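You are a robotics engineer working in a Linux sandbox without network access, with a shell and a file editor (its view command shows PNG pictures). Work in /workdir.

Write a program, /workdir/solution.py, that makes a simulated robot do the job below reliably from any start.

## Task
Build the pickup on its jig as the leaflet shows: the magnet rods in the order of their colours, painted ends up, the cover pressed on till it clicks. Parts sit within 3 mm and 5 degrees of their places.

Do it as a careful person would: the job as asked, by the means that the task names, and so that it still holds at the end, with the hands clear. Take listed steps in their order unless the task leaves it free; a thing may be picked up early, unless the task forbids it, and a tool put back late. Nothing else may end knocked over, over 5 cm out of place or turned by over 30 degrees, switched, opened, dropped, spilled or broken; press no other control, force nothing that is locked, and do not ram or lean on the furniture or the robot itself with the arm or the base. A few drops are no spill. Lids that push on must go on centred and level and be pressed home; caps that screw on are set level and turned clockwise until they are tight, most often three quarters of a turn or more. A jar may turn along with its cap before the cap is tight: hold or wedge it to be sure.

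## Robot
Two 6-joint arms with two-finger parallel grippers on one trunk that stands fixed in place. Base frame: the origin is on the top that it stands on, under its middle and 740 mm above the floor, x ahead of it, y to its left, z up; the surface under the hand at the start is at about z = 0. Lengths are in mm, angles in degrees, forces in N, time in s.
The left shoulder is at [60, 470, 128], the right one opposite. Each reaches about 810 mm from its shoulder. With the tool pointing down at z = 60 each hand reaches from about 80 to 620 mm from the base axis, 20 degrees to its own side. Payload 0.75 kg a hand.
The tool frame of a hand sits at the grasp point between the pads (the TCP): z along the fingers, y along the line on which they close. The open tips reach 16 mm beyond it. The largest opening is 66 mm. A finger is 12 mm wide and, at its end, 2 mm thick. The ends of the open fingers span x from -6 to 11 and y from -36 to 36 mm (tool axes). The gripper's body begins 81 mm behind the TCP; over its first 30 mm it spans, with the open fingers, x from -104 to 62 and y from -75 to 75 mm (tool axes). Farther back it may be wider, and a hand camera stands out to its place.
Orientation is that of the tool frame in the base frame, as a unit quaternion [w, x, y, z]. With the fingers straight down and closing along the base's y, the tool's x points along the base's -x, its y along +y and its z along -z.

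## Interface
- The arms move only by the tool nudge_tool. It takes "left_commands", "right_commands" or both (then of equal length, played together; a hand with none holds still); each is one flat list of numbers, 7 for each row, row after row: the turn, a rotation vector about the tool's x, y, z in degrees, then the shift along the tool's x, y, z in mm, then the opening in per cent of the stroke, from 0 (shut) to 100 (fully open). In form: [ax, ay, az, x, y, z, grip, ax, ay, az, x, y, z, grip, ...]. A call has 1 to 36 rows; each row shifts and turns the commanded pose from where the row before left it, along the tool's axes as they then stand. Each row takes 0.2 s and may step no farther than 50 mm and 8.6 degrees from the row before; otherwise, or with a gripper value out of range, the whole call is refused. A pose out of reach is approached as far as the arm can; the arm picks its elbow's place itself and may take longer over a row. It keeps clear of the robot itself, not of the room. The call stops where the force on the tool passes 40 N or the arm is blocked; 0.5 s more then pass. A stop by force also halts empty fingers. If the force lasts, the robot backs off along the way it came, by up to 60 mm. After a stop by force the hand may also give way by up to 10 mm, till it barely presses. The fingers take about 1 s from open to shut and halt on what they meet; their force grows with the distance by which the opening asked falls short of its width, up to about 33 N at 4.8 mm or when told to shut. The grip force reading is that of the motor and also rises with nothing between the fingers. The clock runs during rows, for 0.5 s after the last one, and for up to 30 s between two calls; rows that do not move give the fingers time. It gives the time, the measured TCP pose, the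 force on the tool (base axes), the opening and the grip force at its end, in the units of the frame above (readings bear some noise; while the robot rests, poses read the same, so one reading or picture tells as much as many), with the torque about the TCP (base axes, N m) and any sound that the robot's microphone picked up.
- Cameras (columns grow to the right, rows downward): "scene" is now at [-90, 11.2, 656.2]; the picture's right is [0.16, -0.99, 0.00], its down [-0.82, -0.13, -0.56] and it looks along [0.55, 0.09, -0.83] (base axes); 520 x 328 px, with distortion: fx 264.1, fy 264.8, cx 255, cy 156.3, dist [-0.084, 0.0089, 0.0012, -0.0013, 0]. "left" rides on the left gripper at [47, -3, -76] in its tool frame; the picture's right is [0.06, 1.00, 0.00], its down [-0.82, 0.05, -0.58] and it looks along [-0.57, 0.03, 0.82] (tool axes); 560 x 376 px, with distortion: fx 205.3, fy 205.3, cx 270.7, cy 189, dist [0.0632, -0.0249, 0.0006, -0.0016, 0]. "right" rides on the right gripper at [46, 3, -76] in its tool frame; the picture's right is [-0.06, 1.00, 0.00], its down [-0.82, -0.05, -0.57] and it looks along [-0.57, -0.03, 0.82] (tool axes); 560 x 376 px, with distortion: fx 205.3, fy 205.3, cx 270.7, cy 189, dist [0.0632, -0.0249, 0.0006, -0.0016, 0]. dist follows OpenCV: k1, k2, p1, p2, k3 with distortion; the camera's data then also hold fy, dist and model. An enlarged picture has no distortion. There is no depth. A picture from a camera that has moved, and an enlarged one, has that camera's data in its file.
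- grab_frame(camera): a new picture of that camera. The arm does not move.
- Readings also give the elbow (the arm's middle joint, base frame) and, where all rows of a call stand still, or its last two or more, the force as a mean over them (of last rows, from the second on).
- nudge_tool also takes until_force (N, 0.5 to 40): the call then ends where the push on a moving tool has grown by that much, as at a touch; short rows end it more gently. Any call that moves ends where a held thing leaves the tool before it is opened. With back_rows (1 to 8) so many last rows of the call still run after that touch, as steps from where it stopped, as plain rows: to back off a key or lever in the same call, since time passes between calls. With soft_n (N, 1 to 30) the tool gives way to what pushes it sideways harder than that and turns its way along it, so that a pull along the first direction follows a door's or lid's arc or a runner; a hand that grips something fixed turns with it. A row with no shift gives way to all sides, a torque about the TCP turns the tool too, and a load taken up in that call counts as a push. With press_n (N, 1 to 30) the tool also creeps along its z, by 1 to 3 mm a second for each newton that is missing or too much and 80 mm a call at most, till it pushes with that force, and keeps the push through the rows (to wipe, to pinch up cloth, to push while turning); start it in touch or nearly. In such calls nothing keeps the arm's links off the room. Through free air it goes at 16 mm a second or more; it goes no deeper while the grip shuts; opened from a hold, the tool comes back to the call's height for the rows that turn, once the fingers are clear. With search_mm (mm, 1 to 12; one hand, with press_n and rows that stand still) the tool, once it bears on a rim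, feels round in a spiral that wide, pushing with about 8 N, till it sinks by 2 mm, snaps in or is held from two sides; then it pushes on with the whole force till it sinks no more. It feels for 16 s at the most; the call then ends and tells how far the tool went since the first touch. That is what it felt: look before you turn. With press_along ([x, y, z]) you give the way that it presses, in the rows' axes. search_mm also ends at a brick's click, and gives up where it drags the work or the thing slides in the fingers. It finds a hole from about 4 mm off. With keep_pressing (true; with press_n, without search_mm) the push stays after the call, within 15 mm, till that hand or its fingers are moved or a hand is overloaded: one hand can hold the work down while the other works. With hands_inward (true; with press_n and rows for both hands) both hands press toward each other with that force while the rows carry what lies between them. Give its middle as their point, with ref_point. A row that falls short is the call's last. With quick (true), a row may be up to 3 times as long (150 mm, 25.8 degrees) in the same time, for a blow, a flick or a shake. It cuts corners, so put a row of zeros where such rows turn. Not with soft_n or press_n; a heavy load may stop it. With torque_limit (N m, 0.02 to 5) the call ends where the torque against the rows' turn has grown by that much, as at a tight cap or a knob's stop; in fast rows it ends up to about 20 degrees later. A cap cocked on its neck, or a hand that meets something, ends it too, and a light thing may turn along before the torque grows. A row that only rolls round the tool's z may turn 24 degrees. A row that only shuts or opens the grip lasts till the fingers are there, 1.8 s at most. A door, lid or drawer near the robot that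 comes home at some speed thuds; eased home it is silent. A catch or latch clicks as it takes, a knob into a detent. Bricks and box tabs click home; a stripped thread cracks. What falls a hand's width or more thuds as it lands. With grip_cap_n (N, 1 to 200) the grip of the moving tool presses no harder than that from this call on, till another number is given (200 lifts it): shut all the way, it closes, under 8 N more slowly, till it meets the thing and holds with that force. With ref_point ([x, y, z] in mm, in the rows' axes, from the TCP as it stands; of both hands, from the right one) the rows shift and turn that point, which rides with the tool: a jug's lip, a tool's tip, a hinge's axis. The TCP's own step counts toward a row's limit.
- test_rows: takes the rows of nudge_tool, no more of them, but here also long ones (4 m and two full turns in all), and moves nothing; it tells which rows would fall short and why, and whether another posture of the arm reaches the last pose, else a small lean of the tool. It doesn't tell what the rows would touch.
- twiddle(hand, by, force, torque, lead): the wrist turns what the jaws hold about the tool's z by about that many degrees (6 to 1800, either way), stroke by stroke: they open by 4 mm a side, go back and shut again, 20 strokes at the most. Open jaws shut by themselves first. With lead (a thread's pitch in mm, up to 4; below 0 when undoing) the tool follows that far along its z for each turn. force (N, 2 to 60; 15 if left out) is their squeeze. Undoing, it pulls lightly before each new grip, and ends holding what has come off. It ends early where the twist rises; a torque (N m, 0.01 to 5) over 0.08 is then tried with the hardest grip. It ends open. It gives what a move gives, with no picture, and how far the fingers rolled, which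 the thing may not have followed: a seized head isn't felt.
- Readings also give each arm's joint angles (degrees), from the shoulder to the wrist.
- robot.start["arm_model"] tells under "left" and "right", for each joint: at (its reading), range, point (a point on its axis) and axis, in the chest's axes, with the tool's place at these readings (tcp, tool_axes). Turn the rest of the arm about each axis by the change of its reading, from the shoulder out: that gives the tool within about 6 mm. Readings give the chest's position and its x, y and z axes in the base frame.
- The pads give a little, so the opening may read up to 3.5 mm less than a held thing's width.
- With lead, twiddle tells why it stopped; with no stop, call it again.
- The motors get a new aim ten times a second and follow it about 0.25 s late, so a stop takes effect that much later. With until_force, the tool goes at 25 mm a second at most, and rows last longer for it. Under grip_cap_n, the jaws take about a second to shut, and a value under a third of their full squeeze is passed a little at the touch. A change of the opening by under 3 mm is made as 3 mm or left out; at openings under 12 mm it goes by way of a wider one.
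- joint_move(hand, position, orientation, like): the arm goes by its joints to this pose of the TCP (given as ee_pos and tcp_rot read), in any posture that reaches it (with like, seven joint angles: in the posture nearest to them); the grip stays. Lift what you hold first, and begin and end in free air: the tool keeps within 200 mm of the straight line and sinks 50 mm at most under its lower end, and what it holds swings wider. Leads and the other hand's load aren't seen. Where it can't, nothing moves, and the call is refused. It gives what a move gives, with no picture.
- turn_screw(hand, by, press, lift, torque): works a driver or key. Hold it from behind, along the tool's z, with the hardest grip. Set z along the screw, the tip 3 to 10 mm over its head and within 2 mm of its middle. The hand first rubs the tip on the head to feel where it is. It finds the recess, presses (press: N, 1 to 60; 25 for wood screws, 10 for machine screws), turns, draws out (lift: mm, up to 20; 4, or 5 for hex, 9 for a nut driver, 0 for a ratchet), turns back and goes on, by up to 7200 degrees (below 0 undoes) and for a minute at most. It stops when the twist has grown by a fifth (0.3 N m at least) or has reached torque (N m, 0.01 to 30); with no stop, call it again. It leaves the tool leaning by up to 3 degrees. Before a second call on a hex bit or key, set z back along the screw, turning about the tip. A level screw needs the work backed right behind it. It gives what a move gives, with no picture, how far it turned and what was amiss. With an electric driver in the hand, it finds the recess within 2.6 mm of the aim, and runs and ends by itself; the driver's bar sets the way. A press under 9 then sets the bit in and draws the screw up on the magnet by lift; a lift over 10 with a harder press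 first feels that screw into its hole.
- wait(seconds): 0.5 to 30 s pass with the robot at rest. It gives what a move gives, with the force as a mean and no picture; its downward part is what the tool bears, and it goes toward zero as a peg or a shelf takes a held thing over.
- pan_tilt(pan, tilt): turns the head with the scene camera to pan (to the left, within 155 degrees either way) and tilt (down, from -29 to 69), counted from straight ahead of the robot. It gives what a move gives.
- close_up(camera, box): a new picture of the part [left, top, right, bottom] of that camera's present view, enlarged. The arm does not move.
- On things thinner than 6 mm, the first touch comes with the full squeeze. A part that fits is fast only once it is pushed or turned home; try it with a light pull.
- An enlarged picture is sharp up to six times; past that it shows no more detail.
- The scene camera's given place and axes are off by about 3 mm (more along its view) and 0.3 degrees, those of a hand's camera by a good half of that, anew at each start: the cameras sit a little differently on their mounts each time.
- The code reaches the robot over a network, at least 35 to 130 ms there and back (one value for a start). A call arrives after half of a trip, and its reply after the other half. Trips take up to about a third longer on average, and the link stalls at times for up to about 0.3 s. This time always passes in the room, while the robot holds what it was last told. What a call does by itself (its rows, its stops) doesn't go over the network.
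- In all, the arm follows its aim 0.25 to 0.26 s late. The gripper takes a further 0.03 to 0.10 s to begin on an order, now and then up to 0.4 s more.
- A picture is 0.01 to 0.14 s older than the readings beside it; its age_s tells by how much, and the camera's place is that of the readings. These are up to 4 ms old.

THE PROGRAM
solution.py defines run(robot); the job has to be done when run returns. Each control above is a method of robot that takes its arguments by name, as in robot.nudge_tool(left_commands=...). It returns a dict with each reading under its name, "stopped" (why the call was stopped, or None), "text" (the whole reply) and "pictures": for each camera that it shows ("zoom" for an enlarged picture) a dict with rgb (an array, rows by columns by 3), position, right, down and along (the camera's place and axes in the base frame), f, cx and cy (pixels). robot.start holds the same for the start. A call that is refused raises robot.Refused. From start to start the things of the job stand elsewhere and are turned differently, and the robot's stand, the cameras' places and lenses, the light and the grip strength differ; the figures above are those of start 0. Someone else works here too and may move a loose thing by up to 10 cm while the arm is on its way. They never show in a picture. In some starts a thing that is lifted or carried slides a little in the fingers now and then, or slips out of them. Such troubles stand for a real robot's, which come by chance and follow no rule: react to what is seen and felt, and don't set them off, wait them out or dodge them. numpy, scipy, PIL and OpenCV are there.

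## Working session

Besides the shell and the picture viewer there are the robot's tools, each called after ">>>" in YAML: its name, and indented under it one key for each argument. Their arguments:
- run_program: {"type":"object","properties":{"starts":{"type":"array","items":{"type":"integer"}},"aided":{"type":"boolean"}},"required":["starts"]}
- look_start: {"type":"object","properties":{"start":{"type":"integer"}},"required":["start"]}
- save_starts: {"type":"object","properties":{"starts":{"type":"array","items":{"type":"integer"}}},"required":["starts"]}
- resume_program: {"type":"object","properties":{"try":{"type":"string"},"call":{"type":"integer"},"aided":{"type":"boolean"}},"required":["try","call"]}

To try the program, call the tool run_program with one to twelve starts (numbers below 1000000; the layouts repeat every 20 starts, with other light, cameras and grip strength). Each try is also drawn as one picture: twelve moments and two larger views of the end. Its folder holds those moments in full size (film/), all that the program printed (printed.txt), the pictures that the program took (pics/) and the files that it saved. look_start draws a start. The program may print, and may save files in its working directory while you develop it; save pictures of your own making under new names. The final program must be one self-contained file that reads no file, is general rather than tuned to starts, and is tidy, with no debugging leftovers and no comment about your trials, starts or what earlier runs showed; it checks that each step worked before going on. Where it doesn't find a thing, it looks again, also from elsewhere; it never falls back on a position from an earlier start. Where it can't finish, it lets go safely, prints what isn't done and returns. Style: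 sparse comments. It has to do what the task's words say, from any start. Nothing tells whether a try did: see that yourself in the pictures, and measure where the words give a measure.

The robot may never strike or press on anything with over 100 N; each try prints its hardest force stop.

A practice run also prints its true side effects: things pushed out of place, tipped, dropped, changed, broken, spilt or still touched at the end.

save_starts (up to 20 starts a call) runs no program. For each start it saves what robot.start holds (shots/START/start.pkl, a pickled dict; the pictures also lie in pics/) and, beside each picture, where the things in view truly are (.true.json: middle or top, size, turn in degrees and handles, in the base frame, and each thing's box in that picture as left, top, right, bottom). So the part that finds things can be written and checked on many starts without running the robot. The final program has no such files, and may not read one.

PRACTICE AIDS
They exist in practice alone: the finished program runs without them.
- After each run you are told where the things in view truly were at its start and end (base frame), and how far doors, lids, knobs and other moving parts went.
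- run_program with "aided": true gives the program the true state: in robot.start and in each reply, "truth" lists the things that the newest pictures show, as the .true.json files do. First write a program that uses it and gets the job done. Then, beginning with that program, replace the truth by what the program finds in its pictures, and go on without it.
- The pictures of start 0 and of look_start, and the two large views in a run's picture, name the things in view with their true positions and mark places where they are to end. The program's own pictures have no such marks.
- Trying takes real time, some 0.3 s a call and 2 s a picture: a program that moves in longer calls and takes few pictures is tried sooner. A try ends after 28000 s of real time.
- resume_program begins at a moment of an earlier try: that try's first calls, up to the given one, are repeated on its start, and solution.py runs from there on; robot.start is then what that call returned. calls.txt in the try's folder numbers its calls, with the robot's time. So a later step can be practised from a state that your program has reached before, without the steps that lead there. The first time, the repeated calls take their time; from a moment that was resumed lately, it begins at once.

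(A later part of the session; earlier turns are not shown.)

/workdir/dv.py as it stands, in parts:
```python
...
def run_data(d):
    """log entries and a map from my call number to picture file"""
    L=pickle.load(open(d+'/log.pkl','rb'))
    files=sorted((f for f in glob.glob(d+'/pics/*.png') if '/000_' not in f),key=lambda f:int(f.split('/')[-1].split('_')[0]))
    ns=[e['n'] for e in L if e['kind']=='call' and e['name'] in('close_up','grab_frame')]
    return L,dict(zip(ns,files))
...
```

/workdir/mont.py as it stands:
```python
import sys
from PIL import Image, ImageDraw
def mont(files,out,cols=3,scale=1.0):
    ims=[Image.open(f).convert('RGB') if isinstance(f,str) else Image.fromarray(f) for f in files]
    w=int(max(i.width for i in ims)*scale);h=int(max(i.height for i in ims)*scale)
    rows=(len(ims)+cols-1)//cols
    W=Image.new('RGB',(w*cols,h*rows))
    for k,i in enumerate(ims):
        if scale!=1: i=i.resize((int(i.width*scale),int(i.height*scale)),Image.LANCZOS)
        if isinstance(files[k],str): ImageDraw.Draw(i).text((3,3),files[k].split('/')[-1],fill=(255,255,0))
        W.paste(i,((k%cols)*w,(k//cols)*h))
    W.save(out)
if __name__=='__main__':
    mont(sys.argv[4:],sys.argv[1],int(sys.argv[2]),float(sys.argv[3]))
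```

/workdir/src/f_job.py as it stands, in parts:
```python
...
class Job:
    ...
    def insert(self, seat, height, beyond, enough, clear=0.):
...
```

>>> run_program:
  starts: [17,18,15,9,4,7]
  aided: true

```text
start 17: the program ran to its end; ended at 541 s after 355 calls; force stops 0; side effects: none; picture: runs/022_start17/film.png
truly, at the start (base frame, mm): copper base plate middle [230.0, 210.0, 19.0], turned -90.0 degrees; wound bobbin middle [399.0, -75.0, 17.0], turned -21.0 degrees; short magnet rod middle [410.0, 59.0, 18.0], turned -140.0 degrees; medium magnet rod middle [190.0, -23.0, 19.0], turned 68.0 degrees; long magnet rod middle [300.0, -80.0, 20.0], turned -90.0 degrees; medium magnet rod middle [152.0, -244.0, 10.0], turned 155.0 degrees; white pickup cover middle [388.0, 152.0, 16.0], turned 32.0 degrees; pickup jig middle [275.0, 40.0, 26.0], turned -90.0 degrees; pickup leaflet middle [560.0, 40.0, 133.0], turned -90.0 degrees; brown parts board middle [295.0, 40.0, 9.0], turned -90.0 degrees
truly, at the end (base frame, mm): copper base plate middle [276.0, 41.0, 36.0], turned 90.0 degrees; wound bobbin middle [270.0, 41.0, 45.0], turned -90.0 degrees; short magnet rod middle [410.0, 59.0, 18.0], turned -140.0 degrees; medium magnet rod middle [190.0, -23.0, 19.0], turned 68.0 degrees; long magnet rod middle [240.0, -176.0, 20.0], turned -90.0 degrees; long magnet rod middle [300.0, -80.0, 20.0], turned -90.0 degrees; short magnet rod middle [211.0, -120.0, 18.0], turned -122.0 degrees; medium magnet rod middle [152.0, -244.0, 10.0], turned 155.0 degrees; white pickup cover middle [240.0, 38.0, 30.0], turned 93.0 degrees; pickup jig middle [275.0, 41.0, 26.0], turned -90.0 degrees; brown parts board middle [295.0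, 40.0, 9.0], turned -90.0 degrees; pickup leaflet middle [578.0, 45.0, 133.0], turned -93.0 degrees
Not done: the fingers don't get round the cover

start 18: the program ran to its end; ended at 406 s after 224 calls; force stops 0; side effects: none; picture: runs/022_start18/film.png
truly, at the start (base frame, mm): copper base plate middle [130.0, 210.0, 19.0], turned -90.0 degrees; wound bobbin middle [275.0, 17.0, 17.0], turned 0.0 degrees; short magnet rod middle [204.0, 120.0, 18.0], turned -131.0 degrees; long magnet rod middle [200.0, -80.0, 20.0], turned -90.0 degrees; white pickup cover middle [322.0, 256.0, 16.0], turned 73.0 degrees; pickup leaflet middle [460.0, 40.0, 133.0], turned -90.0 degrees; pickup jig middle [175.0, 40.0, 26.0], turned -90.0 degrees; brown parts board middle [195.0, 40.0, 9.0], turned -90.0 degrees
truly, at the end (base frame, mm): copper base plate middle [175.0, 40.0, 36.0], turned -90.0 degrees; wound bobbin middle [206.0, 50.0, 37.0], turned -86.0 degrees; short magnet rod middle [204.0, 120.0, 18.0], turned -131.0 degrees; long magnet rod middle [140.0, -176.0, 20.0], turned -90.0 degrees; long magnet rod middle [200.0, -80.0, 20.0], turned -90.0 degrees; short magnet rod middle [98.0, -109.0, 18.0], turned 103.0 degrees; white pickup cover middle [322.0, 256.0, 16.0], turned 72.0 degrees; pickup leaflet middle [460.0, 40.0, 133.0], turned -90.0 degrees; pickup jig middle [175.0, 40.0, 26.0], turned -90.0 degrees; brown parts board middle [195.0, 40.0, 9.0], turned -90.0 degrees
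Not done: it can't be made out how the bobbin lies

start 15: the program ran to its end; ended at 706 s after 475 calls; force stops 0; side effects: none; picture: runs/022_start15/film.png
truly, at the start (base frame, mm): copper base plate middle [230.0, 160.0, 19.0], turned -90.0 degrees; wound bobbin middle [407.0, 0.0, 17.0], turned -144.0 degrees; short magnet rod middle [398.0, -80.0, 18.0], turned 14.0 degrees; medium magnet rod middle [377.0, -250.0, 19.0], turned 34.0 degrees; long magnet rod middle [240.0, -226.0, 20.0], turned -90.0 degrees; long magnet rod middle [300.0, -130.0, 20.0], turned -90.0 degrees; medium magnet rod middle [232.0, -266.0, 19.0], turned 152.0 degrees; white pickup cover middle [385.0, 84.0, 16.0], turned -19.0 degrees; pickup jig middle [275.0, -10.0, 26.0], turned -90.0 degrees; brown parts board middle [295.0, -10.0, 9.0], turned -90.0 degrees; pickup leaflet middle [560.0, -10.0, 133.0], turned -90.0 degrees
truly, at the end (base frame, mm): copper base plate middle [275.0, -10.0, 36.0], turned -90.0 degrees; wound bobbin middle [270.0, -10.0, 45.0], turned -90.0 degrees; short magnet rod middle [398.0, -80.0, 18.0], turned 14.0 degrees; medium magnet rod middle [377.0, -250.0, 19.0], turned 34.0 degrees; long magnet rod middle [240.0, -226.0, 20.0], turned -90.0 degrees; long magnet rod middle [300.0, -130.0, 20.0], turned -90.0 degrees; short magnet rod middle [157.0, -171.0, 9.0], turned 146.0 degrees; medium magnet rod middle [232.0, -266.0, 19.0], turned 152.0 degrees; white pickup cover middle [224.0, -6.0, 16.0], turned -92.0 degrees; pickup jig middle [275.0, -10.0, 26.0], turned -90.0 degrees; brown parts board middle [295.0, -10.0, 9.0], turned -90.0 degrees
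Not done: the cover is not where it was

start 9: the program ran to its end; ended at 407 s after 281 calls; force stops 0; side effects: none; picture: runs/022_start9/film.png
truly, at the start (base frame, mm): copper base plate middle [230.0, 210.0, 19.0], turned -90.0 degrees; wound bobbin middle [374.0, -45.0, 17.0], turned -157.0 degrees; short magnet rod middle [360.0, 54.0, 18.0], turned -80.0 degrees; long magnet rod middle [240.0, -176.0, 20.0], turned -90.0 degrees; long magnet rod middle [300.0, -80.0, 20.0], turned -90.0 degrees; short magnet rod middle [219.0, -105.0, 18.0], turned 71.0 degrees; medium magnet rod middle [267.0, -156.0, 19.0], turned 103.0 degrees; white pickup cover middle [295.0, 148.0, 16.0], turned -148.0 degrees; pickup jig middle [275.0, 40.0, 26.0], turned -90.0 degrees; brown parts board middle [295.0, 40.0, 9.0], turned -90.0 degrees; pickup leaflet middle [544.0, -8.0, 133.0], turned -90.0 degrees
truly, at the end (base frame, mm): copper base plate middle [275.0, 40.0, 36.0], turned 90.0 degrees; wound bobbin middle [269.0, 40.0, 45.0], turned -90.0 degrees; short magnet rod middle [360.0, 54.0, 18.0], turned -80.0 degrees; medium magnet rod middle [193.0, -92.0, 19.0], turned -174.0 degrees; long magnet rod middle [240.0, -176.0, 20.0], turned -90.0 degrees; long magnet rod middle [300.0, -80.0, 20.0], turned -90.0 degrees; short magnet rod middle [219.0, -105.0, 18.0], turned 71.0 degrees; medium magnet rod middle [267.0, -156.0, 19.0], turned 103.0 degrees; white pickup cover middle [296.0, 92.0, 33.0], turned -97.0 degrees; pickup jig middle [275.0, 40.0, 26.0], turned -90.0 degrees; brown parts board middle [295.0, 40.0, 9.0], turned -90.0 degrees; pickup leaflet middle [544.0, -8.0, 133.0], turned -90.0 degrees
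Not done: the cover is not where it was

start 4: the program ran to its end; ended at 519 s after 335 calls; force stops 0; side effects: none; picture: runs/022_start4/film.png
truly, at the start (base frame, mm): copper base plate middle [230.0, 210.0, 19.0], turned -90.0 degrees; wound bobbin middle [288.0, 255.0, 17.0], turned -81.0 degrees; medium magnet rod middle [205.0, 103.0, 19.0], turned -26.0 degrees; long magnet rod middle [240.0, -176.0, 20.0], turned -90.0 degrees; long magnet rod middle [300.0, -80.0, 20.0], turned -90.0 degrees; short magnet rod middle [211.0, 147.0, 18.0], turned 28.0 degrees; white pickup cover middle [366.0, -83.0, 16.0], turned -173.0 degrees; pickup jig middle [275.0, 40.0, 26.0], turned -90.0 degrees; brown parts board middle [295.0, 40.0, 9.0], turned -90.0 degrees; pickup leaflet middle [558.0, 11.0, 133.0], turned -89.0 degrees
truly, at the end (base frame, mm): copper base plate middle [275.0, 40.0, 36.0], turned 90.0 degrees; wound bobbin middle [270.0, 40.0, 45.0], turned -90.0 degrees; medium magnet rod middle [205.0, 103.0, 19.0], turned -26.0 degrees; long magnet rod middle [240.0, -176.0, 20.0], turned -90.0 degrees; long magnet rod middle [300.0, -80.0, 20.0], turned -90.0 degrees; medium magnet rod middle [76.0, -148.0, 10.0], turned -101.0 degrees; white pickup cover middle [340.0, 4.0, 19.0], turned 109.0 degrees; pickup jig middle [275.0, 40.0, 26.0], turned -90.0 degrees; brown parts board middle [295.0, 40.0, 9.0], turned -90.0 degrees; pickup leaflet middle [558.0, 11.0, 133.0], turned -89.0 degrees
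Not done: it can't be made out how the cover lies

start 7: the program ran to its end; ended at 296 s after 243 calls; force stops 0; side effects: none; picture: runs/022_start7/film.png
truly, at the start (base frame, mm): copper base plate middle [130.0, 210.0, 19.0], turned -90.0 degrees; wound bobbin middle [315.0, 6.0, 17.0], turned -61.0 degrees; long magnet rod middle [200.0, -80.0, 20.0], turned -90.0 degrees; white pickup cover middle [332.0, 258.0, 14.0], turned -106.0 degrees; pickup leaflet middle [460.0, 40.0, 133.0], turned -90.0 degrees
truly, at the end (base frame, mm): copper base plate middle [175.0, 39.0, 36.0], turned -90.0 degrees; wound bobbin middle [170.0, 39.0, 45.0], turned -90.0 degrees; medium magnet rod middle [113.0, 23.0, 19.0], turned -95.0 degrees; long magnet rod middle [140.0, -176.0, 20.0], turned -90.0 degrees; long magnet rod middle [200.0, -80.0, 20.0], turned -90.0 degrees; short magnet rod middle [85.0, 13.0, 18.0], turned 119.0 degrees; medium magnet rod middle [138.0, -203.0, 19.0], turned 99.0 degrees; white pickup cover middle [175.0, 39.0, 47.0], turned 90.0 degrees; pickup leaflet middle [482.0, 36.0, 133.0], turned -95.0 degrees; pickup jig middle [175.0, 40.0, 26.0], turned -90.0 degrees; brown parts board middle [195.0, 40.0, 9.0], turned -90.0 degrees
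```

```bash
cd /workdir && for s in 17 18 15 9 4 7; do echo == $s; grep -v "SURVEY\|PECK\|CHECK" runs/022_start$s/brief.txt | tail -n +3| cut -c1-170; done
```

```text
== 17
79 DROP bobbin [10.9 10.5 43.4]
80 LOST? dropped
86 FAILED the bobbin does not sit in its place
101 TRUTH wound bobbin [328.0, 36.0, 18.0] -85.0 128
112 SEARCH bobbin
125 SEARCH bobbin [332.2  40.7   9. ]
125 PLAN bobbin [332.2  40.7   9. ] 0.0 41.5 left [17.9 11.9  1.9]
132 FALLEN [330.7  42.2  17. ] 129:0.33 129:0.32 129:0.30 128:0.19 135:0.14 162:0.05
132 PLAN bobbin [333.5  41.7  25.6] 128.9 9.8 left [-0. -4. -0.]
140 FALLEN [330.9  41.8  16.6] 131:0.33 133:0.32 136:0.30 127:0.25 137:0.22 138:0.19
148 HANDOVER 0.0 [90.  0.  0.] [ 60.5   3.9 128.8 145.3  48.3 114.7] [ 46.7  10.9 118.7 115.5  62.6 134. ]
182 PLAN cover [391.7 155.1   9. ] 0.0 5.9 left [-0. 12.  0.]
200 DROP cover [ 0.9 -4.1 27.1]
201 LOST? dropped
208 FAILED the cover does not sit in its place
223 TRUTH white pickup cover [239.0, 37.0, 30.0] 93.0 180
223 PLAN cover [259.5  36.9  23. ] 0.0 6.8 right [-0. 12.  0.]
230 FALLEN [259.5  36.9  30. ] 0:0.00
230 FAILED the cover is not where it was
246 TRUTH white pickup cover [239.0, 37.0, 30.0] 93.0 180
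246 PLAN cover [246.8  41.7  23. ] 0.0 21.9 left [-0.  4.  0.]
253 FALLEN [242.2  41.4  29.4] 179:0.47 179:0.46 179:0.46 179:0.45 179:0.45 95:0.15
253 PLAN cover [242.2  41.3  36.4] 179.2 12.8 right [-0. 12.  0.]
262 FALLEN [241.8  37.4  29.8] 179:0.38 179:0.26 94:0.17 58:0.11 170:0.10 39:0.09
276 FAILED the fingers don't get round the cover
293 TRUTH white pickup cover [240.0, 38.0, 30.0] 93.0 180
293 PLAN cover [247.2  38.6  23. ] 0.0 22.1 left [-0.  4.  0.]
300 FALLEN [242.1  41.9  29.2] 179:0.50 179:0.46 179:0.46 179:0.45 91:0.21 94:0.18
300 PLAN cover [242.1  41.8  36.2] 179.2 10.6 left [-0. -4. -0.]
306 FAILED a pose is out of the left arm's reach
322 TRUTH white pickup cover [240.0, 38.0, 30.0] 93.0 180
322 PLAN cover [243.6  40.2  23. ] 0.0 24.1 left [-0.  4.  0.]
329 FALLEN [242.7  41.8  29.3] 179:0.49 179:0.48 179:0.47 179:0.46 98:0.21 94:0.17
329 PLAN cover [242.6  41.7  36.3] 179.3 12.3 right [-0. 12.  0.]
338 FALLEN [241.9  37.8  29.7] 179:0.37 179:0.25 75:0.24 10:0.19 173:0.15 74:0.15
352 FAILED the fingers don't get round the cover
END 355 540.7
== 18
76 DROP bobbin [-10.2   9.6  19.5]
77 LOST? dropped
84 FAILED the bobbin does not sit in its place
101 TRUTH wound bobbin [206.0, 50.0, 37.0] -86.0 103
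101 PLAN bobbin [215.   55.2  23. ] 0.0 8.9 right [-0.  4.  0.]
108 FALLEN [207.4  48.9  35. ] 103:0.61 103:0.55 102:0.30 102:0.27 144:0.14 120:0.13
108 PLAN bobbin [198.9  48.2  31.9] 103.2 11.9 right [-0.  4.  0.]
116 FALLEN [208.   50.3  33.4] 102:0.18 72:0.18 72:0.17 112:0.12 70:0.12 117:0.08
116 FAILED the bobbin is not where it was
134 TRUTH wound bobbin [206.0, 50.0, 37.0] -86.0 103
134 PLAN bobbin [215.   55.5  23. ] 0.0 9.8 left [-0.  4.  0.]
141 FALLEN [208.4  54.7  34.9] 102:0.42 102:0.32 103:0.27 106:0.21 73:0.14 146:0.14
141 PLAN bobbin [200.   54.1  31.6] 102.1 10.1 left [-0. 12.  0.]
149 FALLEN [208.3  56.9  35.1] 82:0.19 97:0.14 120:0.14 76:0.12 162:0.11 76:0.11
149 FAILED the bobbin is not where it was
167 TRUTH wound bobbin [206.0, 50.0, 37.0] -86.0 103
167 PLAN bobbin [198.3  53.8  23. ] 0.0 25.6 right [12.   4.   0.4]
174 FALLEN [207.3  49.5  34.5] 106:0.43 96:0.17 69:0.14 132:0.10 89:0.08 131:0.08
174 PLAN bobbin [198.7  48.8  31.8] 106.4 15.8 right [-0.  4.  0.]
181 FALLEN [198.   51.8  41.6] 72:0.11 108:0.11 78:0.09 109:0.09 134:0.09 163:0.09
181 FAILED the bobbin is not where it was
199 TRUTH wound bobbin [206.0, 50.0, 37.0] -86.0 103
199 PLAN bobbin [214.9  55.5  23. ] 0.0 11.8 left [-0.  4.  0.]
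206 FALLEN [208.5  54.4  35.2] 102:0.50 102:0.49 102:0.37 102:0.16 145:0.14 97:0.13
206 PLAN bobbin [200.1  53.8  31.9] 102.2 12.1 left [-0. 12.  0.]
214 FALLEN [207.   54.2  33.1] 113:0.25 82:0.17 120:0.15 65:0.12 76:0.11 103:0.10
214 PLAN bobbin [198.2  53.4  31.4] 113.1 21.8 left [-12.   12.   -1.3]
222 FALLEN [208.2  54.4  34.8] 102:0.28 101:0.15 161:0.14 72:0.14 108:0.13 117:0.12
222 FAILED it can't be made out how the bobbin lies
END 224 405.6
== 15
80 DROP bobbin [-3.3 19.  42.6]
81 LOST? dropped
87 FAILED the bobbin does not sit in its place
104 TRUTH wound bobbin [330.0, -8.0, 17.0] -87.0 176
104 PLAN bobbin [349.2  -2.8   9. ] 0.0 6.9 left [-0. 12.  0.]
111 FALLEN [334.5  -4.8  16.5] 178:0.51 177:0.51 176:0.49 176:0.47 178:0.45 168:0.29
111 PLAN bobbin [329.9  -5.   24.2] 177.6 32.6 left [17.9 11.9  1.9]
119 FALLEN [335.   -5.4  16.4] 177:0.56 177:0.55 177:0.52 177:0.52 177:0.51 175:0.21
127 HANDOVER 0.3 [  -0.  -127.3  127.3] [ 51.7   9.  121.2 118.   60.6 132.4] [ 55.9   4.5 127.9 146.4  47.7 -66. ]
139 FAILED the bobbin is not where it was
159 TRUTH wound bobbin [173.0, 80.0, 16.0] 71.0 132
159 PLAN bobbin [166.6  89.    9. ] 0.0 7.3 left [-0. 12.  0.]
166 FALLEN [176.5  81.   14.2] 133:0.56 133:0.55 133:0.54 133:0.31 131:0.09 172:0.08
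166 PLAN bobbin [174.5  81.6  23. ] 132.8 9.7 left [-0.  4.  0.]
174 FALLEN [169.3  71.   19.1] 26:0.23 133:0.23 153:0.15 109:0.08 167:0.08 146:0.05
174 FAILED the bobbin is not where it was
192 TRUTH wound bobbin [173.0, 80.0, 16.0] 71.0 132
192 PLAN bobbin [166.6  89.    9. ] 0.0 9.3 left [-0. 12.  0.]
199 FALLEN [176.6  80.9  14.2] 133:0.55 133:0.55 133:0.54 133:0.51 133:0.31 100:0.08
199 PLAN bobbin [174.6  81.5  22.9] 132.8 11.8 left [-0.  4.  0.]
207 FALLEN [175.5  82.1  12.8] 133:0.38 21:0.18 152:0.16 132:0.10 134:0.04 167:0.02
217 HANDOVER 0.3 [45.  0.  0.] [56.1  5.4 92.3 28.8 44.7 43.8] [  54.     6.6   92.    41.6   55.9 -146.4]
234 FAILED the bobbin is not in the hand
253 PLAN bobbin [ 285.3 -318.7    9. ] 0.0 9.0 right [-0.  4.  0.]
281 PLAN cover [389.6  89.7   9. ] 0.0 6.4 left [-0. 12.  0.]
298 DROP cover [  5.8 -14.8  56.7]
299 LOST? dropped
305 FAILED the cover does not sit in its place
319 TRUTH white pickup cover [222.0, -10.0, 16.0] -85.0 180
330 SEARCH cover
343 SEARCH cover [224.4  -9.3   9. ]
343 PLAN cover [224.4  -9.3   9. ] 0.0 45.4 right [18.   4.   0.6]
351 FALLEN [225.1  -5.3  15.2] 179:0.58 179:0.57 179:0.57 179:0.56 178:0.49 78:0.33
351 PLAN cover [225.3  -5.2  22.2] 178.6 36.1 right [18.   4.   0.6]
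359 FALLEN [225.3  -5.4  15.5] 180:0.50 179:0.49 180:0.48 106:0.32 171:0.30 104:0.24
367 HANDOVER 0.3 [-90.  -0.  -0.] [ 50.2   8.9 121.5 131.8  51.5 -55.5] [ 47.8  10.2 119.8 116.5  62.  133.2]
367 FAILED the cover can't be turned over
383 TRUTH white pickup cover [224.0, -6.0, 16.0] -92.0 180
396 SEARCH cover [454.5  74.3   0. ]
396 PLAN cover [454.5  74.3   0. ] 0.0 8.6 left [-0.  4.  0.]
403 FALLEN [463.1  73.8   6.7] 89:0.01 113:0.00 112:0.00 0:0.00 87:0.00 71:0.00
403 FAILED the cover is not where it was
418 TRUTH white pickup cover [224.0, -6.0, 16.0] -92.0 180
431 SEARCH cover [457.2  75.1   0. ]
431 PLAN cover [457.2  75.1   0. ] 0.0 10.7 left [-0.  4.  0.]
438 FALLEN [457.2  75.1   7. ] 0:0.00 67:0.00 65:0.00 66:0.00
438 FAILED the cover is not where it was
453 TRUTH white pickup cover [224.0, -6.0, 16.0] -92.0 180
466 SEARCH cover [476.8  72.7   0. ]
466 PLAN cover [476.8  72.7   0. ] 0.0 15.1 left [-6.  12.  -0.6]
473 FALLEN [498.8  80.1   5.1] 86:0.03 0:0.00 67:0.00 66:0.00 113:0.00
473 FAILED the cover is not where it was
END 475 705.6
== 9
84 DROP bobbin [ 0.   0.  50.7]
85 LOST? dropped
89 PLAN cover [293.5 145.8   9. ] 0.0 5.3 left [-0. 12.  0.]
104 DROP cover [-39.   14.4  45.7]
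105 LOST? dropped
111 FAILED the cover does not sit in its place
127 TRUTH white pickup cover [298.0, 87.0, 33.0] -97.0 90
127 PLAN cover [297.   84.3  23. ] 0.0 32.4 left [ 5.9 20.   1. ]
134 FALLEN [299.1  81.4  27.2] 84:0.25 118:0.21 83:0.15 80:0.14 53:0.13 80:0.13
134 PLAN cover [306.   80.3  26.4] 83.9 8.6 left [-0.  4.  0.]
142 FALLEN [298.4  82.8  32.9] 90:0.41 90:0.31 90:0.30 77:0.29 77:0.21 13:0.15
147 HANDOVER 0.2 [ -0.  -68.9 166.3] [  60.9    3.3   96.2   33.9   46.2 -137.1] [  53.1    7.7   90.7   41.8   56.6 -146.9]
161 FAILED the cover is not where it was
161 PUTBACK cover
187 TRUTH white pickup cover [296.0, 91.0, 33.0] -97.0 90
187 PLAN cover [295.7  89.5  23. ] 0.0 11.6 right [-0. 12.  0.]
194 FALLEN [296.   90.6  30.5] 156:0.10 82:0.10 61:0.07 82:0.06 117:0.05 57:0.04
194 FAILED the cover is not where it was
211 TRUTH white pickup cover [296.0, 91.0, 33.0] -97.0 90
211 PLAN cover [295.5  88.3  23. ] 0.0 13.2 left [-0.  4.  0.]
218 FALLEN [298.9  88.2  37.1] 88:0.40 89:0.39 84:0.21 82:0.20 66:0.20 70:0.19
218 PLAN cover [291.9  89.1  36.9] 88.2 8.6 left [-0. 12.  0.]
226 FALLEN [296.8  87.6  31. ] 92:0.35 78:0.31 84:0.19 89:0.17 86:0.16 118:0.13
232 HANDOVER 2.5 [ -0.  -68.9 166.3] [59.9  4.4 95.2 16.9 36.3 55.1] [  54.1    6.8   91.9   41.6   55.8 -146.3]
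248 FAILED the cover is not where it was
248 PUTBACK cover
272 TRUTH white pickup cover [296.0, 92.0, 33.0] -97.0 90
272 PLAN cover [295.9  90.   23. ] 0.0 14.0 right [-0. 12.  0.]
279 FALLEN [298.4  96.7  22.2] 82:0.17 82:0.13 11:0.09 122:0.08 123:0.08 79:0.06
279 FAILED the cover is not where it was
END 281 406.8
== 4
66 FALLEN [286.6 258.9  16.5] 0:0.00 80:0.00
66 FAILED the bobbin is not where it was
83 PLAN bobbin [296.6 173.8   9. ] 0.0 7.7 left [-0. 12.  0.]
96 DROP bobbin [  2.  -12.9  48.6]
97 LOST? dropped
103 FAILED the bobbin does not sit in its place
119 TRUTH wound bobbin [250.0, 41.0, 37.0] -91.0 29
119 PLAN bobbin [255.6  44.4  23. ] 0.0 21.3 right [12.   4.   0.4]
126 FALLEN [248.1  44.3  36.4] 30:0.51 30:0.48 30:0.48 29:0.24 84:0.18 84:0.18
126 PLAN bobbin [256.1  44.3  32.3] 29.7 5.8 right [-0. 12.  0.]
134 FALLEN [247.3  42.6  35.3] 31:0.42 30:0.42 30:0.41 30:0.41 32:0.25 58:0.18
157 PLAN cover [366.2 -80.2   9. ] 0.0 5.3 right [-0. 12.  0.]
169 DROP cover [51.3 43.4 46.3]
170 LOST? dropped
176 FAILED the cover does not sit in its place
192 TRUTH white pickup cover [340.0, 5.0, 19.0] 107.0 90
192 PLAN cover [342.5   8.9   9. ] 0.0 10.0 left [-0. 12.  0.]
199 FALLEN [342.6   6.2  19.8] 89:0.44 92:0.32 88:0.26 74:0.21 67:0.17 80:0.14
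199 PLAN cover [335.9   4.1  19.6] 88.6 6.1 left [-0. 12.  0.]
207 FALLEN [342.7   6.1  19.4] 88:0.38 70:0.19 116:0.18 92:0.17 83:0.10 123:0.08
214 HANDOVER 1.2 [ -0.  -68.9 166.3] [  57.2    6.7   92.3   42.    55.  -144.5] [  53.1    7.7   90.8   41.8   56.6 -147. ]
230 FAILED the cover is not where it was
230 PUTBACK cover
254 TRUTH white pickup cover [340.0, 4.0, 19.0] 109.0 90
254 PLAN cover [341.8   6.9   9. ] 0.0 11.1 right [-0. 20.  0.]
261 FALLEN [342.    3.4  18.7] 75:0.47 98:0.14 81:0.10 122:0.07 122:0.07 51:0.05
261 PLAN cover [335.6   1.2  16.9] 75.3 7.7 right [-0. 12.  0.]
269 FALLEN [339.6   5.1  16. ] 91:0.17 106:0.13 73:0.11 77:0.10 79:0.09 156:0.06
269 FAILED the cover is not where it was
286 TRUTH white pickup cover [340.0, 4.0, 19.0] 109.0 90
286 PLAN cover [341.8   6.8   9. ] 0.0 12.2 right [-0. 12.  0.]
293 FALLEN [337.4   3.   25.9] 86:0.24 68:0.24 83:0.19 59:0.18 80:0.14 116:0.13
293 FAILED the cover is not where it was
310 TRUTH white pickup cover [340.0, 4.0, 19.0] 109.0 90
310 PLAN cover [341.6   7.    9. ] 0.0 14.6 left [6.  4.  0.2]
317 FALLEN [341.5   3.9  12.8] 83:0.52 92:0.42 89:0.34 92:0.19 113:0.19 12:0.17
317 PLAN cover [348.    6.2  12. ] 82.9 9.1 left [-0. 12.  0.]
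325 FALLEN [342.3   4.4  18.6] 92:0.30 62:0.26 90:0.24 89:0.19 78:0.16 28:0.11
325 PLAN cover [348.9   6.6  18.9] 92.1 8.1 left [-0. 12.  0.]
333 FALLEN [342.4   4.3  19.2] 88:0.34 89:0.25 84:0.20 84:0.15 114:0.13 63:0.09
333 FAILED it can't be made out how the cover lies
END 335 519.0
== 7
60 PLAN bobbin [318.6   7.4   9. ] 0.0 5.6 left [-0. 12.  0.]
77 DROP bobbin [ 8.7  3.7 22.6]
78 LOST? dropped
85 FAILED the bobbin does not sit in its place
101 TRUTH wound bobbin [173.0, 31.0, 48.0] -90.0 5
101 TRUTH white pickup cover [332.0, 258.0, 14.0] -106.0 23
101 PLAN bobbin [179.5  29.7  37. ] 0.0 6.5 right [-0. 12.  0.]
128 PLAN cover [335.1 255.4   0. ] 0.0 10.2 left [-0.  4.  0.]
136 FALLEN [333.7 255.   14. ] 24:0.63 25:0.62 23:0.59 24:0.57 23:0.57 64:0.21
136 PLAN cover [330.9 255.    7.6] 24.0 12.3 left [11.9 19.9  2.1]
145 FALLEN [334.3 255.9  12.1] 24:0.64 24:0.64 24:0.64 24:0.60 24:0.58 25:0.57
160 DROP cover [-4.4  1.3 48. ]
161 LOST? dropped
167 FAILED the cover does not sit in its place
183 TRUTH white pickup cover [175.0, 43.0, 53.0] 91.0 10
183 PLAN cover [171.9  42.2  52. ] 0.0 6.6 right [-0. 12.  0.]
190 FALLEN [174.3  44.   45.1] 87:0.16 11:0.16 11:0.16 11:0.16 11:0.15 11:0.15
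190 FAILED the cover is not where it was
206 TRUTH white pickup cover [175.0, 43.0, 53.0] 91.0 10
206 PLAN cover [172.3  42.1  52. ] 0.0 7.8 left [-0. 12.  0.]
209 PLAN cover [176.2  41.9  46.9] 8.6 7.4 left [-0.  4.  0.]
235 PRESS True
END 243 296.2
```

```bash
cd /workdir && awk '/HANDOVER/{f=1} f{print; n++} n>11{f=0;n=0}' runs/022_start15/say.txt | cut -c1-150 | head -30; awk '/HANDOVER/{f=1} f{print; n++} n>6{f=0;n=0}' runs/022_start9/say.txt | cut -c1-150;  awk '/HANDOVER/{f=1} f{print; n++} n>12{f=0;n=0}' runs/022_start17/say.txt | cut -c1-150; python3 mont.py /tmp/a.png 4 0.7 $(ls runs/022_start17/o01[56]*see* | head -4) $(ls runs/022_start15/o013*see* | head -2) $(ls runs/022_start15/o022*see* | tail -2) $(ls runs/022_start9/o015*see* | head -2) $(ls runs/022_start4/o02[12]*see* | head -2)
```

```text
[127 199s] HANDOVER 0.35 [  -0.   -127.28  127.28] [ 51.72   9.03 121.24 117.98  60.59 132.37] [ 55.9    4.5  127.95 146.43  47.68 -65.97]
[135 220s] see bobbin [ 1.87 -1.48 -1.09  7.99  0.23 -0.78] 0.42
[139 231s]    !! joint_move stopped (left hand): the held thing left the tool; the commanded pose is now the measured one heard: thud | stopped (left 
[139 231s] FAILED the bobbin is not where it was
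[155 241s] headjig jig [-0.23 -0.22 -0.51 -0.01  0.01 -0.03] 0.69
[156 241s] survey bobbin [ 1.21 -4.13 -2.74  0.    0.    0.18] 0.3
[157 241s] survey bobbin [   1.75   -5.9    10.21   -6.89 -150.79  -65.76] 0.52
[158 241s] survey cover [-3.25 -1.97 -1.46  0.   -0.   -0.17] 0.9
[158 241s] SURVEY bob[167, 89, 9] cov[390, 90, 9] red[402, -74, 9] red[161, -165, 0] yel[380, -243, 9] yel[236, -259, 9] blu[304, -124, 9] blu[244, -2
[159 241s] TRUTH wound bobbin [173.0, 80.0, 16.0] 71.0 132
[159 241s] PLAN bobbin [166.65  88.99   9.  ] 0.0 7.34 left [-0. 12.  0.]
[162 251s] see bobbin [  5.75 -10.29   0.65   1.91   0.21  -0.41] 0.19
[217 400s] HANDOVER 0.33 [45.  0.  0.] [56.1   5.37 92.28 28.76 44.69 43.85] [  53.99    6.64   92.01   41.58   55.86 -146.36]
[223 412s] see bobbin [-0.64  6.59 -2.4   2.3  -0.57 -2.17] 0.7
[225 414s] see bobbin [ 0.06 -0.04  0.32  0.06 -0.85 -0.09] 0.65
[227 417s] see bobbin [-0.17  0.31  0.32 -0.1   0.33  0.1 ] 0.62
[229 419s] see bobbin [0.02 0.2  0.02 0.08 0.03 0.07] 0.6
[229 419s] miss [-0.55  0.05 -0.55 -0.07  0.19 -0.1 ]
[230 421s] gap 13.2
[234 430s]    !! joint_move stopped (right hand): the held thing left the tool; the commanded pose is now the measured one heard: thud | stopped (righ
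[234 430s] FAILED the bobbin is not in the hand
[250 436s] headjig jig [-0.21 -0.14 -0.66 -0.01  0.01 -0.01] 0.7
[251 436s] survey bobbin [ -3.58  10.13 -11.59   0.01   0.01   0.39] 0.78
[252 436s] survey cover [-3.3  -2.03 -1.39 -0.    0.   -0.16] 0.92
[367 590s] HANDOVER 0.28 [-90.  -0.  -0.] [ 50.19   8.87 121.48 131.84  51.52 -55.47] [ 47.79  10.24 119.75 116.51  61.98 133.23]
[367 590s] FAILED the cover can't be turned over
[382 598s] headjig jig [-0.24 -0.06 -0.49 -0.01  0.01 -0.03] 0.63
[382 598s] SURVEY red[402, -74, 9] red[161, -165, 0] yel[380, -243, 9] yel[236, -259, 9] blu[304, -124, 9] blu[244, -220, 9]
[383 598s] TRUTH white pickup cover [224.0, -6.0, 16.0] -92.0 180
[395 605s] survey cover [ 1.84 -6.94 -2.62  0.    0.    0.  ] 0.23
[147 204s] HANDOVER 0.24 [ -0.   -68.88 166.3 ] [  60.89    3.32   96.24   33.94   46.21 -137.1 ] [  53.12    7.68   90.73   41.78   56.6  -146.94]
[153 218s] see cover [-1.95 -2.21 -7.78  1.14  3.86  2.14] 0.6
[155 220s] see cover [ 0.38  1.67  0.38  7.28  2.85 -0.01] 0.53
[157 222s] see cover [-4.16 -0.66  2.67  2.19  1.02 -0.64] 0.45
[161 231s] FAILED the cover is not where it was
[161 231s] PUTBACK cover
[163 238s] trim [ 0.8  -1.64] 16.23 -0.03
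[232 331s] HANDOVER 2.49 [ -0.   -68.88 166.3 ] [59.91  4.42 95.19 16.91 36.27 55.08] [  54.06    6.79   91.92   41.59   55.76 -146.34]
[238 343s] see cover [ 0.76 -2.73 -2.7   0.61  2.67 -0.49] 0.59
[240 345s] see cover [ 0.15 -0.06 -0.18 -0.76  0.29  0.45] 0.59
[242 347s] see cover [-3.43 -1.32 -1.75 -0.41 -2.47  0.02] 0.51
[244 349s] see cover [-0.98 -1.05 -2.95 -0.11 -2.06 -0.43] 0.46
[248 357s] FAILED the cover is not where it was
[248 357s] PUTBACK cover
[148 219s] HANDOVER 0.02 [90.  0.  0.] [ 60.54   3.87 128.8  145.34  48.26 114.67] [ 46.68  10.91 118.7  115.46  62.55 134.04]
[154 233s] see bobbin [-0.53  2.23  6.26  0.28 -2.84  1.28] 0.61
[156 235s] see bobbin [-0.4   0.43 -0.38 -0.13  0.07  0.17] 0.62
[158 238s] see bobbin [-0.2  -0.58 -1.05 -0.98 -0.49 -0.2 ] 0.58
[160 240s] see bobbin [-1.   -0.42  0.2  -0.34 -0.03  0.16] 0.64
[160 240s] miss [ 0.65  1.34 -0.15  0.09 -0.17 -0.01]
[161 241s] gap 13.2
[166 254s] held bobbin [ 0.02  0.07 -1.    0.    3.22  0.17] 0.49
[169 260s] held bobbin [ 0.13  0.03  0.46  0.19  0.13 -0.09] 0.64
[169 260s] base jig [ 0.97 -1.14 -0.12 -0.07 -0.04  0.13] 0.81
[171 262s] held bobbin [ 0.02 -0.01  0.04 -0.1  -0.02  0.05] 0.7
[171 262s] base jig [ 0.12 -0.01  0.02 -0.08 -0.15 -0.16] 0.75
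[171 262s] trim [-0.06 -1.03] 2.8 0.06
```

View /tmp/a.png

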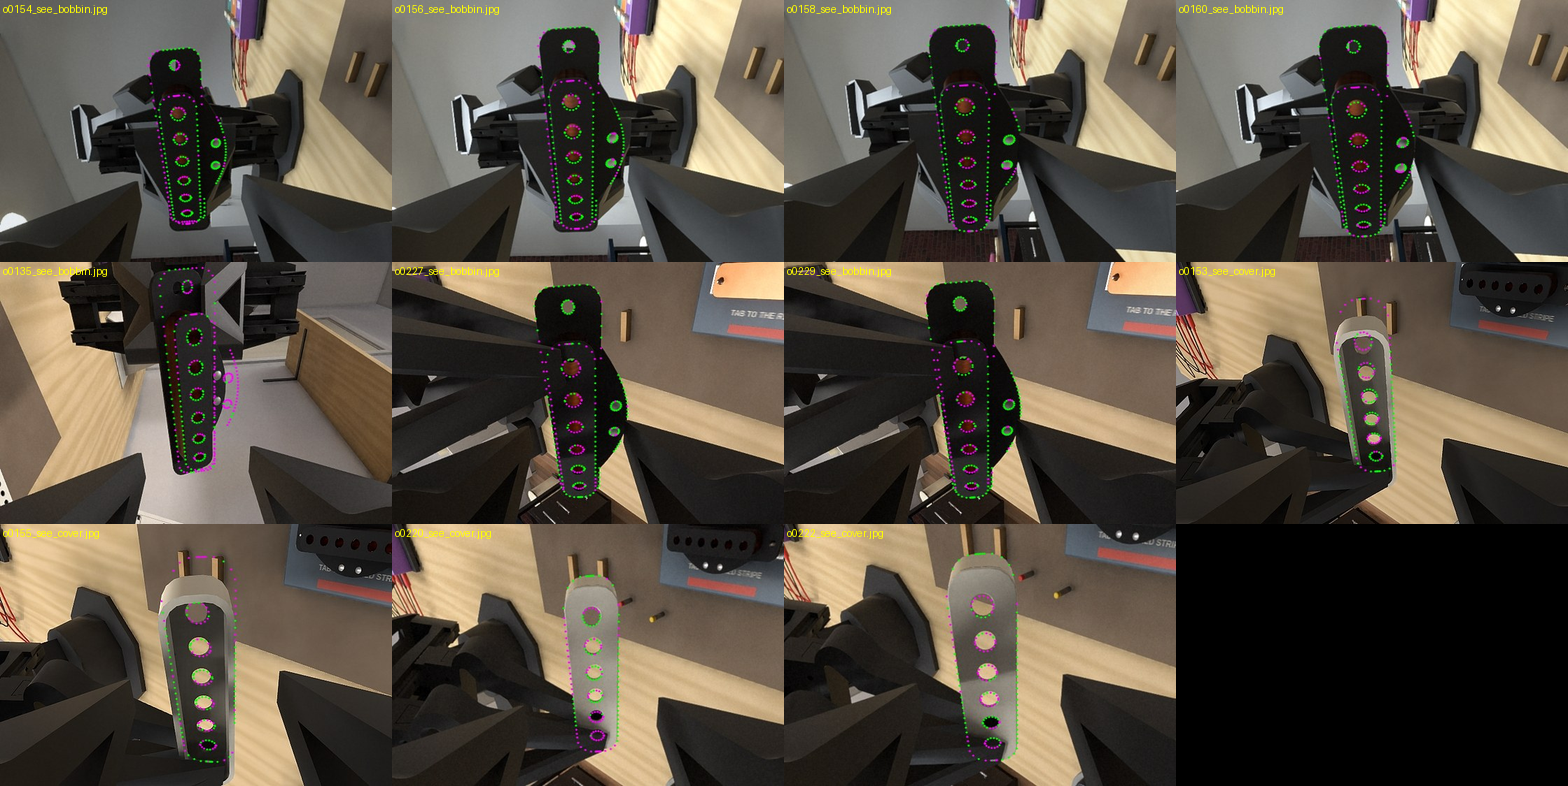

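```bash
cd /workdir && cat > /tmp/t.py <<'E'
import sys; sys.path.insert(0,'/workdir')
from dv import *
for d in sys.argv[1:]:
    L,P=run_data(d);last=None
    for e in L:
        if e['kind']=='call':
            for t in e['reply'].get('truth') or []:
                if 'leaflet' in t['name']:
                    c=(t['centre'],t['yaw'],t.get('tilt'))
                    if c!=last: print(d[9:],e['n'],e['name'],e['args'].get('camera'),c, 'last same at',ln if last else None)
                    last=c;ln=e['n']
E
python3 /tmp/t.py runs/022_start17 runs/022_start7; grep -n "PLAN" runs/022_start17/brief.txt | head -3;  grep -n "PLAN" runs/022_start7/brief.txt | head -3
```

```text
start17 1 joint_move None ([560.0, 40.0, 133.0], -90.0, 0) last same at None
start17 134 nudge_tool None ([561.0, 41.0, 133.0], -90.0, 0) last same at 133
start17 137 nudge_tool None ([578.0, 45.0, 133.0], -93.0, 0) last same at 136
start7 1 joint_move None ([460.0, 40.0, 133.0], -90.0, 0) last same at None
start7 133 nudge_tool None ([465.0, 40.0, 133.0], -91.0, 0) last same at 132
start7 135 nudge_tool None ([465.0, 39.0, 133.0], -91.0, 0) last same at 134
start7 142 nudge_tool None ([482.0, 36.0, 133.0], -95.0, 0) last same at 141
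2:32 PLAN plate [233.5 212.9  18. ] 0.0 3.7 left [-0. 12.  0.]
5:62 PLAN bobbin [405.3 -67.2   9. ] 0.0 6.6 right [-0. 12.  0.]
15:125 PLAN bobbin [332.2  40.7   9. ] 0.0 41.5 left [17.9 11.9  1.9]
3:33 PLAN plate [130.1 207.9  18. ] 0.0 4.0 left [-0.  4.  0.]
6:60 PLAN bobbin [318.6   7.4   9. ] 0.0 5.6 left [-0. 12.  0.]
15:101 PLAN bobbin [179.5  29.7  37. ] 0.0 6.5 right [-0. 12.  0.]
```

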